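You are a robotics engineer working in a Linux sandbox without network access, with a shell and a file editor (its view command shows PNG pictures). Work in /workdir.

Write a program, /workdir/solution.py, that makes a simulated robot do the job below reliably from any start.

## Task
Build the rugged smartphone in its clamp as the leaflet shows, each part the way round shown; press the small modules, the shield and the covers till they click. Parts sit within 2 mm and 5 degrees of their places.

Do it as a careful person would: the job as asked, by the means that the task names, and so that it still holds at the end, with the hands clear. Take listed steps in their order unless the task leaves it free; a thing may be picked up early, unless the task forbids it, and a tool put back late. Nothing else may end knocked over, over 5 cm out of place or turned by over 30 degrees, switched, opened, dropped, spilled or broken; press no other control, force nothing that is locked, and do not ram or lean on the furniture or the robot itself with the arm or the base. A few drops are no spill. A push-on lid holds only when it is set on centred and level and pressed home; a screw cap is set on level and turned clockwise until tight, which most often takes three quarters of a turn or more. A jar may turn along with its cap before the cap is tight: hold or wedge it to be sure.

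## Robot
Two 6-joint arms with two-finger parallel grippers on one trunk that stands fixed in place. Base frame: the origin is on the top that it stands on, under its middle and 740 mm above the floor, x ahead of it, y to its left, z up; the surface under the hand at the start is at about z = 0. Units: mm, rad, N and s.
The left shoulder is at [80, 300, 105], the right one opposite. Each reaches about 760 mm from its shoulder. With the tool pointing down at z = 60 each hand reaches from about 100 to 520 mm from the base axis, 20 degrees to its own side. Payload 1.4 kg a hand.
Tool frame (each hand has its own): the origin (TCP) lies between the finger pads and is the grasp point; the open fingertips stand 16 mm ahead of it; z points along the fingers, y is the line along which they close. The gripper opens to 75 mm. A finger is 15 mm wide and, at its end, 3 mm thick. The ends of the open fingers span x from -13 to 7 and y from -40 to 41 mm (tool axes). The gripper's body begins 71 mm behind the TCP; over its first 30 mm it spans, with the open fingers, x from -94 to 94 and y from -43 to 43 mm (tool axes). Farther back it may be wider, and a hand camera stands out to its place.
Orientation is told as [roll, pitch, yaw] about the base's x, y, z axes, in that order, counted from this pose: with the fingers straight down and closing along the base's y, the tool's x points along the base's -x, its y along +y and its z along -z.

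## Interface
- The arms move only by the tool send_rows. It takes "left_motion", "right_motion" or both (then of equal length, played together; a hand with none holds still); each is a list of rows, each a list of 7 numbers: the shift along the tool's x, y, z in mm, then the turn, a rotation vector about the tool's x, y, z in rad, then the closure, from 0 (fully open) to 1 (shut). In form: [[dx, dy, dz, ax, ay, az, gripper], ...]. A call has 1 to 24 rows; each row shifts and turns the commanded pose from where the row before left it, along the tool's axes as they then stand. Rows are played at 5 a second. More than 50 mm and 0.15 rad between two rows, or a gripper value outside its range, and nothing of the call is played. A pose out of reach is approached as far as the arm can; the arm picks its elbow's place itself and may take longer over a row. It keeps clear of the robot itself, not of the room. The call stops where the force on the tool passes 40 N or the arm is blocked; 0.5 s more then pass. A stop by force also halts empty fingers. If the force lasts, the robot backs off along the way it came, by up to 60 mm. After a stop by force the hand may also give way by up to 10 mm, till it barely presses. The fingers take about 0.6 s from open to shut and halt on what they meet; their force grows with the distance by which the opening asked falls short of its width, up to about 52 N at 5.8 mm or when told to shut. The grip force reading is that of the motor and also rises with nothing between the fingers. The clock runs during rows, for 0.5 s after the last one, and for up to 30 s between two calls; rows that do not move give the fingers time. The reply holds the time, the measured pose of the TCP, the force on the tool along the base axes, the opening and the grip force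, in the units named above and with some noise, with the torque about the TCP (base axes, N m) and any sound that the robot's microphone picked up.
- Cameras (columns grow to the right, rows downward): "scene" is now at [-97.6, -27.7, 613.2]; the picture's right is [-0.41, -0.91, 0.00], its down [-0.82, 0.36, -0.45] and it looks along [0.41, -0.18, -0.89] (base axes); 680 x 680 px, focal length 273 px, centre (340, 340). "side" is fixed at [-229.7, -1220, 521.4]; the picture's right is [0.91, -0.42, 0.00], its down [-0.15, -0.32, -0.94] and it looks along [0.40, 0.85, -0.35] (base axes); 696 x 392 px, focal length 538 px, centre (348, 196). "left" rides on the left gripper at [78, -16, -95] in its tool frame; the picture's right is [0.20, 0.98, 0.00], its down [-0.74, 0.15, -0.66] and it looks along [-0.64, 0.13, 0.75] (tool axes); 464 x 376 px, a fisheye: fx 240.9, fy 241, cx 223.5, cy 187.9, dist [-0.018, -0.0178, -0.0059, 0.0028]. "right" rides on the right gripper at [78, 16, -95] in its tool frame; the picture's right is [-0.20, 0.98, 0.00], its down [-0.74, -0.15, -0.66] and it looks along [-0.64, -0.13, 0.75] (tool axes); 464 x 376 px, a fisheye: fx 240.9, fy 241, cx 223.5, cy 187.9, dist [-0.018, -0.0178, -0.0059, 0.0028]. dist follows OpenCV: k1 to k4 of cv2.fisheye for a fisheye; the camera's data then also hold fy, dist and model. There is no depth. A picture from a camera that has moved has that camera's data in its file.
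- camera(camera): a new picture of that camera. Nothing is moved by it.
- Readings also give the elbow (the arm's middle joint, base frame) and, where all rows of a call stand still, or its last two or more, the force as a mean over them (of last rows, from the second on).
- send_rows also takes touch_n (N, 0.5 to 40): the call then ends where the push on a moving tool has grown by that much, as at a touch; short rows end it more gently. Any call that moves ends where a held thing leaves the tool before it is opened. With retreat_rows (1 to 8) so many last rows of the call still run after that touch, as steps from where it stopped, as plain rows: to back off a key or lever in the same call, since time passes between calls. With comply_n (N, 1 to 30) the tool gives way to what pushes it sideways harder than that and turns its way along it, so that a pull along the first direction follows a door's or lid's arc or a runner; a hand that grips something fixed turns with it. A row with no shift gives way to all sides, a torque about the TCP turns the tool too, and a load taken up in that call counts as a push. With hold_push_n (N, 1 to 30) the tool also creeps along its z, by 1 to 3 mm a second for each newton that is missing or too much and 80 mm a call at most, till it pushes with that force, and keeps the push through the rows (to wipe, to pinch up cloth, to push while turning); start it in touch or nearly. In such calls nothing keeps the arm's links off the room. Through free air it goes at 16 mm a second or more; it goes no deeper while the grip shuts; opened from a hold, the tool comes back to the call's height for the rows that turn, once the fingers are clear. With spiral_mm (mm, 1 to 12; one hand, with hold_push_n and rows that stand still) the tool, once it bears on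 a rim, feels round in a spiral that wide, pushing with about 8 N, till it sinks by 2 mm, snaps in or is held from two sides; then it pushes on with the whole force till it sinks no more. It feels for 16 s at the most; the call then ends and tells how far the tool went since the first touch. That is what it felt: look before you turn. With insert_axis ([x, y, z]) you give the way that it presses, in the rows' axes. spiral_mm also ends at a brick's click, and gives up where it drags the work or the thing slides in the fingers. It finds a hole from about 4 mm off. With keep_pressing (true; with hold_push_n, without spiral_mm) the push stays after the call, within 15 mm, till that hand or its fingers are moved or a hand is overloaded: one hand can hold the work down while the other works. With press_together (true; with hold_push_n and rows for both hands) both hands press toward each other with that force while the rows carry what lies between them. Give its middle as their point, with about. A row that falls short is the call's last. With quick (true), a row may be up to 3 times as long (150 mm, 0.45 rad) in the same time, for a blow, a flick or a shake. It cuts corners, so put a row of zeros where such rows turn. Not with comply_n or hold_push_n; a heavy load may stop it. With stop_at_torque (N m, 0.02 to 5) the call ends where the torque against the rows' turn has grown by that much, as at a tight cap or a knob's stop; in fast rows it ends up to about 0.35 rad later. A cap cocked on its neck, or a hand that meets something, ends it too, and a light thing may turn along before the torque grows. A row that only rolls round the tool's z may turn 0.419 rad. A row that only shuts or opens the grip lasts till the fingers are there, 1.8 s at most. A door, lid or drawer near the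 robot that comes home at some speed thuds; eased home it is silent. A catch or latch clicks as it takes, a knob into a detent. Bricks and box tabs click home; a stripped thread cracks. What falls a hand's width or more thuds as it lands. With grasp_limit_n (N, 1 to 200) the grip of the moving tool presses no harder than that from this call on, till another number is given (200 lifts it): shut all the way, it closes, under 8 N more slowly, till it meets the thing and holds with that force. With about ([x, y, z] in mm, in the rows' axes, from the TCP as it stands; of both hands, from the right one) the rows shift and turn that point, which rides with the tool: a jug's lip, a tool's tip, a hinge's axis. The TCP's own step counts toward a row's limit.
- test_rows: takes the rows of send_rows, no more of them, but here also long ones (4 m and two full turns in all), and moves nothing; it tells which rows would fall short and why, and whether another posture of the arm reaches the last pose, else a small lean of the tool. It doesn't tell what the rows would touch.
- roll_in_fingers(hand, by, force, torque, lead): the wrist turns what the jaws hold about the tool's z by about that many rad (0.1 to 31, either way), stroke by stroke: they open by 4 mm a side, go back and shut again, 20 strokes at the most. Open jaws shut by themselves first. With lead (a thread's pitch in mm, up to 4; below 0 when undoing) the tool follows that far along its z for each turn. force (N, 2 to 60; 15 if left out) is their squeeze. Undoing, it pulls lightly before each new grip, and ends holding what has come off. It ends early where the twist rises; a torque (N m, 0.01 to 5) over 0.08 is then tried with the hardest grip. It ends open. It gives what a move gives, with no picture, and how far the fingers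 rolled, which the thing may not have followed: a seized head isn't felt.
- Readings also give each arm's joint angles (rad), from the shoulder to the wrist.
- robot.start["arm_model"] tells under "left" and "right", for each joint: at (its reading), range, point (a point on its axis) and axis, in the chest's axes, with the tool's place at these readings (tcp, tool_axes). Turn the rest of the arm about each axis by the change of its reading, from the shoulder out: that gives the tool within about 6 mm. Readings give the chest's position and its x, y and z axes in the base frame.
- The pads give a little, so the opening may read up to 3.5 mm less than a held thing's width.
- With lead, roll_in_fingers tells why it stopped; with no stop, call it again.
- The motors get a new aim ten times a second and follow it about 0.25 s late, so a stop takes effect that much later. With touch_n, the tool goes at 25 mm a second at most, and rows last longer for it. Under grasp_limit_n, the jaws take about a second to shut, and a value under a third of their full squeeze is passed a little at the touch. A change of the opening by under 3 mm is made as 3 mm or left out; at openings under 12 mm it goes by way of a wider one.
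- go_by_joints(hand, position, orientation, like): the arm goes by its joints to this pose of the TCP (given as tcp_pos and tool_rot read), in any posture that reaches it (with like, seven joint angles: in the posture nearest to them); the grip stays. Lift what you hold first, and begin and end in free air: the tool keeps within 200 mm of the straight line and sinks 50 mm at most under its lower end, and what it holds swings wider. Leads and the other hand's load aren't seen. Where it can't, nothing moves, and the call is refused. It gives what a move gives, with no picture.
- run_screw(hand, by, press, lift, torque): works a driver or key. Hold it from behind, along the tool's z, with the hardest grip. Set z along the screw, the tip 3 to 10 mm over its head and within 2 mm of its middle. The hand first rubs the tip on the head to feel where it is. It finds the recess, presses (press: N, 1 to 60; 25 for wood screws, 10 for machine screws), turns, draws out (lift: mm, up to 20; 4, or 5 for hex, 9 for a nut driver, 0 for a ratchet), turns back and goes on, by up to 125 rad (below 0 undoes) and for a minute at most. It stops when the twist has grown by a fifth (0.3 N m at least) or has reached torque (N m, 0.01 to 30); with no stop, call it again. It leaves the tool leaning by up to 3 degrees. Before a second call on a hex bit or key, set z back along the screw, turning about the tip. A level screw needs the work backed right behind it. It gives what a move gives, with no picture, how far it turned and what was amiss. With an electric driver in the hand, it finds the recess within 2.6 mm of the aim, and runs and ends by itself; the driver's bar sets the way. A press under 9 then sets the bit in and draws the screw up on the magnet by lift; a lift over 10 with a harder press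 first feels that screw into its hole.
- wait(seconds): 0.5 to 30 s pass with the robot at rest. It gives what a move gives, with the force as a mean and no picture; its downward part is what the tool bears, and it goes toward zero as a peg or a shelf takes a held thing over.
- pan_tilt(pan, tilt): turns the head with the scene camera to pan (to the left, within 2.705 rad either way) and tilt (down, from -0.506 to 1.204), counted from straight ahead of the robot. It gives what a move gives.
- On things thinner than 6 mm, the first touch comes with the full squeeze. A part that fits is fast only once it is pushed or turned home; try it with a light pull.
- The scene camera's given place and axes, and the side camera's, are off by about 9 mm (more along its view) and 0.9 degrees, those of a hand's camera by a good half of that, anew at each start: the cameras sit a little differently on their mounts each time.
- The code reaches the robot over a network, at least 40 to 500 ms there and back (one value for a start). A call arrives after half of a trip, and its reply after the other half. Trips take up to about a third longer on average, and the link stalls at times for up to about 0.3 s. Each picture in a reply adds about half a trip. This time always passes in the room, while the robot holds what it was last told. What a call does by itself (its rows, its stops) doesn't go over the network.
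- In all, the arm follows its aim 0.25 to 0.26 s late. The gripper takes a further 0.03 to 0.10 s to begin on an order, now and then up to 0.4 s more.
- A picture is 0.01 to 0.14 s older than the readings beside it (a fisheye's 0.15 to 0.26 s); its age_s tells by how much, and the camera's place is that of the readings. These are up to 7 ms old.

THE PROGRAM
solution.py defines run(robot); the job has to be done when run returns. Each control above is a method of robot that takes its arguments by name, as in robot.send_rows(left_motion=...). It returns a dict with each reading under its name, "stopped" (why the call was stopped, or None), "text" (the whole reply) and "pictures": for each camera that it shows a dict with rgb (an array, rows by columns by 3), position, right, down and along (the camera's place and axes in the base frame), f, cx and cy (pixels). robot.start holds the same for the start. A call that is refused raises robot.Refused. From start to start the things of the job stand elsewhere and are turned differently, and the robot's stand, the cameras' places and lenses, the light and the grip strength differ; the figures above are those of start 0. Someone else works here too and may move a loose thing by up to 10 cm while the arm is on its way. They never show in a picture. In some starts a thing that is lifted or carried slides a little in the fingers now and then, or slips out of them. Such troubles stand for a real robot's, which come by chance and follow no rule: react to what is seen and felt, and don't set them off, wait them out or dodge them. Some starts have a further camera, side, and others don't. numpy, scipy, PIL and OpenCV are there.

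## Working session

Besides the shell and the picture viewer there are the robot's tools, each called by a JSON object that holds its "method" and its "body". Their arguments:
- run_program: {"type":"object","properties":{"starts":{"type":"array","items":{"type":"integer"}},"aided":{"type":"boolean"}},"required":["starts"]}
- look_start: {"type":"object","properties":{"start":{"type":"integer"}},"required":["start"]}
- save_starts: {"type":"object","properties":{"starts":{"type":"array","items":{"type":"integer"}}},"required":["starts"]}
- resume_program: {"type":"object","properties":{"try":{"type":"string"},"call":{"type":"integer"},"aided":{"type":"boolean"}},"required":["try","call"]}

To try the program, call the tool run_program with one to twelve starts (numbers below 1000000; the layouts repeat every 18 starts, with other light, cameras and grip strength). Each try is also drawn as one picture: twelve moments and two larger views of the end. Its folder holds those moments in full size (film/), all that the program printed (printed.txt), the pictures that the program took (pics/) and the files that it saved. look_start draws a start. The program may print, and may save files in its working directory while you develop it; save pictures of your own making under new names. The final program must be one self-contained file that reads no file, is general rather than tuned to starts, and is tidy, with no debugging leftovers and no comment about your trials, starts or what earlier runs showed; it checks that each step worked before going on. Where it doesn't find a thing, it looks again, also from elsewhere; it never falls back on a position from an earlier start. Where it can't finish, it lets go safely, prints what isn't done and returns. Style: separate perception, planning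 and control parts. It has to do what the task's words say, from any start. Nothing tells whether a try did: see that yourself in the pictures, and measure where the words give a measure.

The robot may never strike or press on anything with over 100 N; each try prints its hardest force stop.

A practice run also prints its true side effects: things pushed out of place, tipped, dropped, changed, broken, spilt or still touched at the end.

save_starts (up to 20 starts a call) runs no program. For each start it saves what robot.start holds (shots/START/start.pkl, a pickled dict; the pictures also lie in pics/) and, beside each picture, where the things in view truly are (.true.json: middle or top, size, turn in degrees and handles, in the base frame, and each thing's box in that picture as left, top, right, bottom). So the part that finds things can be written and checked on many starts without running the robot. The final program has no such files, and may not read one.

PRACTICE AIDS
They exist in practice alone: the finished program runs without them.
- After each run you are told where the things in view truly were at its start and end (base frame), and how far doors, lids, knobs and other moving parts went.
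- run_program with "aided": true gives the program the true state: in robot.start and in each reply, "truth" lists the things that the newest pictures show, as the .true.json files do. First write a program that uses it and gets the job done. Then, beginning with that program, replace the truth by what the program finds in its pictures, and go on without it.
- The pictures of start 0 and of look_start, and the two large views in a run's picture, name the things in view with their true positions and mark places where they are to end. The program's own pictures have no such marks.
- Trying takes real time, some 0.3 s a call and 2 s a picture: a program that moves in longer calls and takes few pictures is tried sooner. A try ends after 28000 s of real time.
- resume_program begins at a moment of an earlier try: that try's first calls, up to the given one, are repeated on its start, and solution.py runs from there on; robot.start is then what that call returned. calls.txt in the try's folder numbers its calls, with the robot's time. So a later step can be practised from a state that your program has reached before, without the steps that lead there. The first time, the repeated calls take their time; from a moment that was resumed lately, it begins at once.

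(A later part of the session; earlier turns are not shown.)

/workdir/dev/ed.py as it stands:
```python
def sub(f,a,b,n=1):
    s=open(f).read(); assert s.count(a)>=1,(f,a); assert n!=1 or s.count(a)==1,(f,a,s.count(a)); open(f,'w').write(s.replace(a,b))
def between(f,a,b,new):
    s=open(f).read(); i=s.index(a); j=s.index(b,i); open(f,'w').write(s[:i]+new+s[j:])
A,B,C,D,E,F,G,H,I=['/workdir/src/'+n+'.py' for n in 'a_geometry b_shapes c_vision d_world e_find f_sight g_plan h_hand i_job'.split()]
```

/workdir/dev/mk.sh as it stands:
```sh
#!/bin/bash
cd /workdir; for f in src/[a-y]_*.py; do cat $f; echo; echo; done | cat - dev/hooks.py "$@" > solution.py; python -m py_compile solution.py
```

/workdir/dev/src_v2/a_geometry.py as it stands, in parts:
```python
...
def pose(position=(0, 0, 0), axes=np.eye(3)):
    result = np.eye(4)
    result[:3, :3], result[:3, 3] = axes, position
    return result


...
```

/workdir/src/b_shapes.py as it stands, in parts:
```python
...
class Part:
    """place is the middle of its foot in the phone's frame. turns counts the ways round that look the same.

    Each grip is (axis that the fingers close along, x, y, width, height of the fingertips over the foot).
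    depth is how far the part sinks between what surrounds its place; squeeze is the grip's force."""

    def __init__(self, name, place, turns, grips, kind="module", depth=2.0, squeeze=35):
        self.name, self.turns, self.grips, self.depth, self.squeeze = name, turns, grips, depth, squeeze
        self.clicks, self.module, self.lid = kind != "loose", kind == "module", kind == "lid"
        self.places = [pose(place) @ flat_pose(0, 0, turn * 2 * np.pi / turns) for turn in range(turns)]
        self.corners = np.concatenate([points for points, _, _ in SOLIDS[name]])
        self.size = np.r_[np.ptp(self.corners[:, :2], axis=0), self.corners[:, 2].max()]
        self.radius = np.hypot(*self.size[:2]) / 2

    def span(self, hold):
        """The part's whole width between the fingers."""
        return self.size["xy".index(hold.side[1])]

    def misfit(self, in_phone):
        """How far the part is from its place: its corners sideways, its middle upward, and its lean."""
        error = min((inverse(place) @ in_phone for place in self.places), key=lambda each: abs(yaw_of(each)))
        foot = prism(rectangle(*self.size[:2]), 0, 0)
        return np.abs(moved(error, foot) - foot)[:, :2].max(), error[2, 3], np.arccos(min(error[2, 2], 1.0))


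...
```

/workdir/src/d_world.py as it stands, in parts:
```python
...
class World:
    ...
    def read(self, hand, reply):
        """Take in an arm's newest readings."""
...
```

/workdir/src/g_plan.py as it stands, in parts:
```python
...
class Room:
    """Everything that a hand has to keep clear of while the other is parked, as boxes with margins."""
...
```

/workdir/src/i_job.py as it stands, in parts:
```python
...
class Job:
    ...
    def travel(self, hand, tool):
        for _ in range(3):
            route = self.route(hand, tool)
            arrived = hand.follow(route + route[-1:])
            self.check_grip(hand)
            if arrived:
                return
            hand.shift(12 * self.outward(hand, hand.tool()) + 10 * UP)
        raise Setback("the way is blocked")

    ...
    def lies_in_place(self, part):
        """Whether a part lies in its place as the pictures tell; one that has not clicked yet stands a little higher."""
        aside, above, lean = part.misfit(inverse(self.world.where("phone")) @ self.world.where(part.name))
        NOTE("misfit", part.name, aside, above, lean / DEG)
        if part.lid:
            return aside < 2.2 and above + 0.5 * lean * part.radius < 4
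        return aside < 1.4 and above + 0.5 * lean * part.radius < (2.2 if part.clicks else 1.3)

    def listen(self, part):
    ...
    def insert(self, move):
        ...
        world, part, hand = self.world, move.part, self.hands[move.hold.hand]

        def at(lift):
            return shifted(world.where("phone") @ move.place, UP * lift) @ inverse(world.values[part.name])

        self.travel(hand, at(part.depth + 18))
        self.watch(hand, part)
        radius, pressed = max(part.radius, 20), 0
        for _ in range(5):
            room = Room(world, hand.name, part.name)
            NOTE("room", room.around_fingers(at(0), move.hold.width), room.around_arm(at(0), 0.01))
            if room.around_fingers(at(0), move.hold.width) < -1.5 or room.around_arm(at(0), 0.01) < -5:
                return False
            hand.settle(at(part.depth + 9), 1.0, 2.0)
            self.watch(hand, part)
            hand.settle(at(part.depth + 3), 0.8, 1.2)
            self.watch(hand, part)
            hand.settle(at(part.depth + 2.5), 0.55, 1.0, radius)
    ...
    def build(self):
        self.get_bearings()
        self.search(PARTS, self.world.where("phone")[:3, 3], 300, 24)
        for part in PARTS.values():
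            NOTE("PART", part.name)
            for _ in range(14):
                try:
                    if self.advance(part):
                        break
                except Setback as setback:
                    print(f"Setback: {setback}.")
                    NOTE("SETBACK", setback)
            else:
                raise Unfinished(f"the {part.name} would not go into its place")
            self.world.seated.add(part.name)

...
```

```bash
cd /workdir && cat src/d_world.py; cat dev/hooks.py; cat dev/st.py dev/sm.sh dev/lg.sh dev/vw.py
```

```text
# ======================================================================================
# Perception: where the hands and the things truly are
# ======================================================================================

HANDS = ("left", "right")
JOINTS = [0, 1, 3, 4, 5, 6]
LINK_WEIGHTS = np.array([13.7, 10.8, 7.8, 7.8])


def read_pose(reply, hand):
    roll, pitch, yaw = reply[hand + "_tool_rot"]
    axes = rotation((0, 0, yaw)) @ rotation((0, pitch, 0)) @ rotation((roll, 0, 0)) @ DOWN
    return pose(reply[hand + "_tcp_pos"], axes)


class Chain:
    """The six joints of an arm: a swivel, three joints in one plane, a wrist that swings sideways, and a roll."""

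    def __init__(self, start, hand):
        model = start["arm_model"][hand]
        chest = pose(start["chest position"], orthonormal(np.array(start["chest axes"]).T))
        self.rest, self.limits = np.array(model["at"])[JOINTS], np.array(model["range"])[JOINTS]
        self.points = moved(chest, np.array(model["point"])[JOINTS])
        self.axes = unit(np.array(model["axis"])[JOINTS]) @ chest[:3, :3].T
        self.tool = chest @ pose(model["tcp"], orthonormal(np.array(model["tool_axes"]).T))
        wrist = self.points[5] + self.axes[5] * (self.axes[5] @ (self.points[4] - self.points[5]))
        self.wrist_in_tool = moved(inverse(self.tool), wrist)
        self.heading = np.arctan2(*(wrist - self.points[0])[1::-1])
        self.plane = np.cross(self.axes[1], UP) + 1j * UP
        self.links = np.diff(np.vstack([self.points[1:4], wrist]), axis=0) @ self.plane
        self.across = np.cross(self.axes[4], self.axes[5])

    def forward(self, angles):
        """The tool's pose, and a point on each joint's axis and its direction."""
        motion, points, axes = np.eye(4), [], []
        for axis, point, angle in zip(self.axes, self.points, angles - self.rest):
            points.append(moved(motion, point))
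            axes.append(motion[:3, :3] @ axis)
            motion = motion @ screw(axis, point, angle)
        return motion @ self.tool, np.array(points), np.array(axes)

    def solve(self, tool):
        """Joint angles for a pose of the tool, whatever their limits; None if the arm is too short."""
        heading = np.arctan2(*(moved(tool, self.wrist_in_tool) - self.points[0])[1::-1])
        swivel = wrapped(heading - self.heading) * np.sign(self.axes[0, 2])
        tool = screw(self.axes[0], self.points[0], -swivel) @ tool
        turn = tool[:3, :3] @ self.tool[:3, :3].T
        pointing, normal = turn @ self.axes[5], self.axes[1]
        swing = (np.arcsin(np.clip(normal @ pointing, -1, 1)) - np.arcsin(normal @ self.axes[5])) * np.sign(normal @ self.across)
        swung = rotation(self.axes[4] * swing)
        pitch = -np.angle((pointing @ self.plane) / (swung @ self.axes[5] @ self.plane))
        rolled = (rotation(normal * pitch) @ swung).T @ turn @ self.axes[4]
        roll = np.arctan2(-rolled @ self.across, rolled @ self.axes[4])
        upper, fore, hand = self.links
        span = (moved(tool, self.wrist_in_tool) - self.points[1]) @ self.plane - hand * np.exp(-1j * pitch)
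        bend = (abs(span) ** 2 - abs(upper) ** 2 - abs(fore) ** 2) / (2 * abs(upper * fore))
        if abs(bend) > 1:
            return None
        elbow = np.arccos(bend) + np.angle(fore / upper)
        shoulder = -np.angle(span / (upper + fore * np.exp(-1j * elbow)))
        return self.rest + (swivel, shoulder, elbow, pitch - shoulder - elbow, swing, roll)

    def bend(self, angles):
        """How far the elbow is from straight."""
        return angles[2] - self.rest[2] - np.angle(self.links[1] / self.links[0])

    def margin(self, angles):
        """How far the joints are from the nearest limit."""
        return -1.0 if angles is None else min((angles - self.limits[:, 0]).min(), (self.limits[:, 1] - angles).min())


class Posture:
    """An arm as its motors read it. direction tells for each joint which way it moved last."""

    def __init__(self, chain, angles, direction):
        self.angles, self.direction = angles, direction
        self.tool, self.points, self.axes = chain.forward(angles)
        centres = np.vstack([(self.points[1:4] + self.points[2:5]) / 2, 0.7 * self.points[5] + 0.3 * self.tool[:3, 3]])
        carried = np.arange(4) >= np.array([0, 0, 1, 2, 3, 3])[:, None]
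        levers = np.einsum("jlc,jc->jl", centres - self.points[:, None], np.cross(-UP, self.axes))
        load = (levers * carried) @ LINK_WEIGHTS / 1000
        self.causes = np.stack([np.ones(6), load, direction, np.ones(6)])


# What a joint's true angle has beyond its reading: an offset, a sag for each N m of load, a slack against
# the way it last moved, and a drift that changes from posture to posture. Expected values and their spreads:
JOINT_ERRORS = DEG * np.array([[0, 0, 0, 0, 0, 0], [0, 0.04, 0.1, 0.45, 0.85, 0.4],
                               [-0.1, -0.045, 0, 0, -0.04, -0.05], [0, 0, 0, 0, 0, 0]])
JOINT_SPREADS = DEG * np.array([[1.5, 1.2, 1.2, 2, 2, 2.5], [0, 0.03, 0.08, 0.3, 0.4, 0.3],
                                [0.03, 0.02, 0.02, 0.02, 0.02, 0.03], [0.07, 0.07, 0.05, 0.1, 0.18, 0.12]])
DRIFT_RANGE = 0.6
SLACK = np.maximum(np.abs(JOINT_ERRORS[2]), 0.04 * DEG)


class World:
    """A Kalman filter over the arms' errors, the cameras' mounts and the poses of all things.

    A frame is a pose in the base frame together with its twist's derivatives by the filter's states.
    A thing's holder is the hand or the phone that it moves with, or None for the table."""

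    def __init__(self, start):
        self.values, self.slots, self.holder, self.covariance = {}, {}, {}, np.zeros((0, 0))
        self.chains = {hand: Chain(start, hand) for hand in HANDS}
        self.postures, self.gaps, self.lost, self.seated, self.sounds, self.leaflet = {}, {}, set(), set(), [], None
        self.barred = []
        for hand in HANDS:
            self.read(hand, start)
            mount = inverse(read_pose(start, hand)) @ Picture(start["pictures"][hand]).pose
            self.set((hand, "joints"), JOINT_ERRORS.copy(), JOINT_SPREADS.ravel())
            self.set((hand, "stand"), np.eye(4), [0.7, 0.7, 0.7, 0.001, 0.001, 0.001])
            self.set((hand, "mount"), mount, [3.5, 3.5, 7, 0.01, 0.01, 0.01])
        self.set(("scene", "mount"), np.eye(4), [7, 7, 12, 0.015, 0.015, 0.015])

    def set(self, key, value, spread, holder=None):
        """Give a state a new value, and forget what was known of it."""
        if key not in self.slots:
            self.slots[key] = slice(len(self.covariance), len(self.covariance) + len(spread))
            self.covariance = np.pad(self.covariance, (0, len(spread)))
        self.values[key], self.holder[key] = value, holder
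        self.lost.discard(key)
        self.forget(key, spread)

    def forget(self, key, spread):
        """Drop what was known of a state in the directions for which a spread is given."""
        index = self.slots[key].start + np.flatnonzero(spread)
        self.covariance[index] = self.covariance[:, index] = 0
        self.loosen(key, spread)

    def loosen(self, key, spread):
        self.covariance[self.slots[key], self.slots[key]] += np.diag(np.square(spread))

    def doubt(self, hand, wholly=False):
        """Trust less what is known of an arm's drift, which a push or a jolt changes, or of all its errors."""
        self.loosen((hand, "joints"), (JOINT_SPREADS * np.array([0.5 * wholly] * 3 + [0.7])[:, None]).ravel())

    def play(self, name, shift, turn):
        """A spread in the directions in which a thing can move: fingers let it slide along their pads and swing between them."""
        closing = np.abs(self.values[name][1, :3]) > 0.7
        return np.repeat((shift, turn), 3) * (np.r_[~closing, closing] if self.holder[name] in HANDS else 1)

    def read(self, hand, reply):
        """Take in an arm's newest readings."""
        chain, before = self.chains[hand], self.postures.get(hand)
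        angles, direction = chain.solve(read_pose(reply, hand)), np.zeros(6)
        self.gaps[hand] = reply[hand + "_finger_gap"]
        if angles is None:
            angles = np.array(reply[hand + "_joint angles"])[JOINTS]
        if before:
            step = angles - before.angles
            direction = np.clip(before.direction + step / SLACK, -1, 1)
            kept = np.ones(24)
            kept[18:] = np.exp(-(np.abs(step) + 0.3 * np.abs(step).max()) / DRIFT_RANGE)
            slot = self.slots[hand, "joints"]
            self.values[hand, "joints"] *= kept.reshape(4, 6)
            self.covariance[slot] *= kept[:, None]
            self.covariance[:, slot] *= kept
            self.loosen((hand, "joints"), JOINT_SPREADS.ravel() * np.sqrt(1 - kept ** 2))
        self.postures[hand] = Posture(chain, angles, direction)

    def _fixed(self, matrix):
        return matrix, np.zeros((6, len(self.covariance)))

    def _extended(self, frame, key):
        result, derivatives = frame[0] @ self.values[key], frame[1].copy()
        derivatives[:, self.slots[key]] += adjoint(result)
        return result, derivatives

    def tool(self, hand):
        posture = self.postures[hand]
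        motion, derivatives = self._extended(self._fixed(np.eye(4)), (hand, "stand"))
        errors, twists = (self.values[hand, "joints"] * posture.causes).sum(0), []
        for axis, point, error in zip(posture.axes, posture.points, errors):
            direction = motion[:3, :3] @ axis
            twists.append(np.r_[np.cross(moved(motion, point), direction), direction])
            motion = motion @ screw(axis, point, error)
        derivatives[:, self.slots[hand, "joints"]] = np.tile(np.transpose(twists), 4) * posture.causes.ravel()
        return motion @ posture.tool, derivatives

    def camera(self, picture):
        carrier = self.tool(picture.camera) if picture.camera in HANDS else self._fixed(picture.pose)
        return self._extended(carrier, (picture.camera, "mount"))

    def thing(self, name):
        if name in HANDS:
            return self.tool(name)
        return self._fixed(np.eye(4)) if name is None else self._extended(self.thing(self.holder[name]), name)

    def things(self):
        return [key for key in self.values if isinstance(key, str) and key not in self.lost]

    def where(self, name):
        return self.thing(name)[0]

    def seen_from(self, frame, name):
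        """A thing's pose in a frame, and the derivatives of its own twist."""
        place, derivatives = self.thing(name)
        return inverse(frame[0]) @ place, adjoint(inverse(place)) @ (derivatives - frame[1])

    def expect(self, picture, name):
        """A thing's pose in a picture's camera frame, and its covariance."""
        placement, derivatives = self.seen_from(self.camera(picture), name)
        return placement, derivatives @ self.covariance @ derivatives.T

    def hand_over(self, name, holder):
        self.values[name], derivatives = self.seen_from(self.thing(holder), name)
        change = np.eye(len(self.covariance))
        change[self.slots[name]] = derivatives
        self.covariance, self.holder[name] = change @ self.covariance @ change.T, holder

    def update(self, frame_of, name, found, information, pull, noise):
        """Take in the normal equations for a thing's twist from the pose found in a frame.

        noise is the covariance of the errors that those equations leave out."""
        damping = np.linalg.inv(np.eye(6) + information @ noise)
        information, pull, taken = damping @ information, damping @ pull, np.zeros(len(self.covariance))
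        for _ in range(2):
            placement, derivatives = self.seen_from(frame_of(), name)
            shared = self.covariance @ derivatives.T
            gain = shared @ np.linalg.inv(np.eye(6) + information @ derivatives @ shared)
            step = gain @ (pull - information @ (to_twist(inverse(found) @ placement) - derivatives @ taken)) - taken
            for key, slot in self.slots.items():
                if key[1] == "joints":
                    self.values[key] = self.values[key] + step[slot].reshape(4, 6)
                else:
                    self.values[key] = self.values[key] @ from_twist(step[slot])
            taken += step
        self.covariance -= gain @ information @ shared.T
        self.covariance = (self.covariance + self.covariance.T) / 2

    def touch(self, name, point, height, spread):
        """Take in the height of a point of a hand or a thing."""
        place = self.where(name)
        up = place[2, :3]
        row = np.r_[up, np.cross(point, up)] / spread
        self.update(lambda: self._fixed(np.eye(4)), name, place, np.outer(row, row),
                    row * (height - moved(place, point)[2]) / spread, np.zeros((6, 6)))

    def errors(self, hand, angles):
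        """What the joints would truly have beyond their readings at these angles."""
        posture = Posture(self.chains[hand], angles, np.zeros(6))
        return (self.values[hand, "joints"] * posture.causes)[:2].sum(0)

    def angles_for(self, hand, target):
        """The angles that the motors would read with the tool truly at the target; None if it is too far."""
        angles = self.chains[hand].solve(inverse(self.values[hand, "stand"]) @ target)
        return None if angles is None else angles - self.errors(hand, angles)


import pickle, time, traceback
np.set_printoptions(precision=2,suppress=True,linewidth=200)
CAP=1400; LOGF=open('log.txt','w'); REC=[]; VIEWS=[]; JOB=[]
def _f(a):
    if isinstance(a,(float,np.floating)): return '%.2f'%a
    if isinstance(a,(list,tuple)): return '('+' '.join(_f(x) for x in a)+')'
    return re.sub(r'\s+',' ',str(a)).replace('[ ','[').replace(' ]',']')
def LOG(*a): print(*[x if isinstance(x,str) else _f(x) for x in a],file=LOGF,flush=True)
def TRUE(name):
    t=JOB[0].robot.truth.get(name) if JOB else None
    return '' if not t else 'TRUE %s yaw %s tilt %s z %s'%(t['centre'][:2],t['yaw'],t['tilt'],t.get('foot_top_z'))
def NOTE(*a):
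    if a[0]=='look': a=a+('#%d'%(len(REC)-1),)
    if a[0] in('misfit','found','lost'): a=a+(TRUE(a[1]),)
    LOG(*a)
def TRACE(name,fit,good): LOG('    fit %-20s sup %.2f n %d sur %.1f %s'%(name,fit.support,fit.count,fit.surprise,'' if good else 'REJECTED'))
def CALL(hand,rows,options):
    r=hand.reply; h=hand.name
    LOG('  %s t%.1f n%d'%(h[0],r['t'],len(rows)),np.sum(rows,0)[:3],*[k for k in options if k in('spiral_mm','touch_n')],'tip',tip_of(hand.tool()),'F',r[h+'_contact_force'],'gap',r[h+'_finger_gap'],'STOP '+r['stopped'].split('): ')[-1][:60] if r['stopped'] else '','HEARD %s'%r['heard'] if r.get('heard') else '','REACH' if 'out of reach' in r['text'] else '')
class Rec:
    Refused=None
    def __init__(s,robot): s.r=robot; s.start=robot.start; s.Refused=robot.Refused; s.truth={}; s.note(robot.start); REC.append(('start',{},robot.start))
    def note(s,r):
        for t in r.get('truth') or []: s.truth[t['name']]=t
    def __getattr__(s,n):
        def f(**k):
            if len(REC)>CAP: raise RuntimeError('call cap')
            r=getattr(s.r,n)(**k); s.note(r); REC.append((n,k,r))
            if n!='send_rows' and r.get('heard'): LOG('HEARD',n,r['heard'])
            return r
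        return f
_init,_look,_run=Job.__init__,Sight.look,run
def init(s,r): JOB.append(s); _init(s,r)
def look(s,h,focus=None,anew=False):
    i=len(REC); r=_look(s,h,focus,anew); w=s.world
    VIEWS.append((i,h,str(focus),dict(w.gaps),{n:w.expect(s.picture,n) for n in w.things()+[h]},{n:w.where(n) for n in w.things()+[h]})); return r
Job.__init__,Sight.look=init,look
def run(robot):
    t=time.process_time()
    try: _run(Rec(robot))
    except Exception: LOG(traceback.format_exc()); print(traceback.format_exc()[-700:])
    finally:
        pickle.dump((REC,VIEWS),open('rec.pkl','wb')); print('calls',len(REC),'pics',len(VIEWS),'cpu %.0f'%(time.process_time()-t))
# st.py run...: one line a run: what each part took (p pick, d detour, s spiral, S spiral that snapped/sank, b held press, P finger press, ! setback)
import sys,re,glob
for run in sorted(sum([glob.glob('/workdir/runs/'+a+'*') for a in sys.argv[1:]],[])):
    o=''
    for l in open(run+'/log.txt'):
        if l.startswith('PART'): w=l.split()[1:]; o+=' '+{'camera':w[0][:3]+'C','cover':w[0][:3]+'V'}.get(w[-1],w[-1][:4])+':'
        elif l.startswith('MOVE'): o+='d' if 'spot' in l else 'p'
        elif 'spiral_mm' in l: o+='S' if 'STOP' in l else 's'
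        elif l.startswith('bear'): o+='b'
        elif l.startswith('press'): o+='P'
        elif l.startswith('SETBACK'): o+='!' if 'slipped' not in l else 'X'
        elif l.startswith('barred'): o+='#'
        elif l.startswith('REFUSED'): o+='R'
        elif l.startswith('grip') and 0: o+='g'
        if 'HEARD' in l and 'snap' in l and 'spiral' not in l: o+='*'
        if 'HEARD' in l and 'snap' not in l: o+='<%s>'%l.split('HEARD')[1].strip()[:12]
        if 'STOP' in l and 'spiral' not in l and 'held thing' not in l: o+='[%s]'%l.split('STOP')[1][1:14]
        if 'REACH' in l: o+='r'
    print(run.split('_start')[1].ljust(3),o)
#!/bin/bash
# sm.sh run [from-part]: condensed events
grep -E "^(PART|MOVE|SETBACK|misfit|grip|touch|lost|detour|inspect|ease|press)|HEARD|STOP|spiral|touch_n|Traceback" runs/$1/log.txt | sed -E 's/^  ([lr]) t([0-9.]+) n[0-9]+ \[[^]]*\] ?([a-z_]*) tip [^F]*F (\([^)]*\)) gap [0-9.]+/   \1 \2 \3 \4/; s/misfit [a-z ]+/mf /; s/grip [a-z ]+/grip /; s/inspect [a-z ]+/insp /; s/ +$//; s/\.0([],  ])/\1/g' | awk -v p="PART ${2:-}" 'index($0,p)==1{f=1} f' | cut -c1-${W:-110}
#!/bin/bash
# lg.sh run partname-prefix [from-pattern]
awk -v p="PART $2" 'index($0,p)==1{f=1;print;next} /^PART /{f=0} f' runs/$1/log.txt | awk -v q="${3:-PART}" '$0~q{g=1} g' | sed -E "s/\[?'stops so far[^']*'\]?//; s/ +/ /g; s/\[ /[/g; s/ \]/]/g" | cut -c1-${W:-170}
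# vw.py run half idx idx ... : crops about the fingertips with the model drawn over
exec(open('/workdir/dev/lib.py').read())
R,V=pickle.load(open(f'/workdir/runs/{sys.argv[1]}/rec.pkl','rb')); half=int(sys.argv[2]); want=[int(a) for a in sys.argv[3:]]; ims=[]
for idx,h,tag,gaps,E,Wd in V:
    if idx not in want: continue
    p=Picture(R[idx][2]['pictures'][h],h); B=[(Shape(finger_solids(gaps[h]),True) if n in HANDS else SHAPES[n],E[n][0]) for n in E if n in SHAPES or n==h]
    c=p.project(moved(E[h][0],TIP)).astype(int); S=max(1,160//half); o=overlay(p,B,(c[0]-half,c[1]-half,c[0]+half,c[1]+half),S,1.6)[:2]; o=[a.copy() for a in o]; cv2.putText(o[0],f'{idx} {tag}',(3,14),0,0.5,(0,255,255)); ims+=o
save(tile(ims,4))
```

```bash
cd /workdir && cp -r src dev/src_v3 && cat > /tmp/e.py <<'EOF'
exec(open('/workdir/dev/ed.py').read())
sub(I,"""        if part.lid:
            return aside < 2.2 and above + 0.5 * lean * part.radius < 4
        return aside < 1.4 and above + 0.5 * lean * part.radius < (2.2 if part.clicks else 1.3)
""","""        return aside < part.leeway[0] and above + 0.5 * lean * part.radius < part.leeway[1]
""")
sub(B,"""        self.places = [pose(place)""","""        self.leeway = {"module": (1.5, 2.2), "shield": (2.7, 2.6), "lid": (2.2, 4.0), "loose": (1.4, 1.3)}[kind]
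        self.places = [pose(place)""")
sub(B,"""    depth is how far the part sinks between what surrounds its place; squeeze is the grip's force.\"\"\"""",
"""    depth is how far the part sinks between what surrounds its place; squeeze is the grip's force.
    leeway is how far aside and how far too high it may look while it lies in its place, before it has clicked.\"\"\"""")
sub(I,"        for _ in range(5):\n            room = Room(world, hand.name, part.name)","        for _ in range(3):\n            room = Room(world, hand.name, part.name)")
sub(I,"for _ in range(14):","for _ in range(20):")
EOF
python /tmp/e.py && sed -i 's/CAP=1400/CAP=1800/' dev/hooks.py && dev/mk.sh && OMP_NUM_THREADS=1 timeout 500 python dev/fake.py 3 | tail -3
```

```text
Stopped: the phone could not be made out from near by. Not done: large black camera, small teal camera, white earpiece, gold camera, green main board, copper shield, red headphone jack, blue charging module, loudspeaker, silver buzzer, yellow card reader, silver battery, black camera cover, grey speaker cover, orange battery door
calls 24 pics 8 cpu 5
4.88342547416687 24
```

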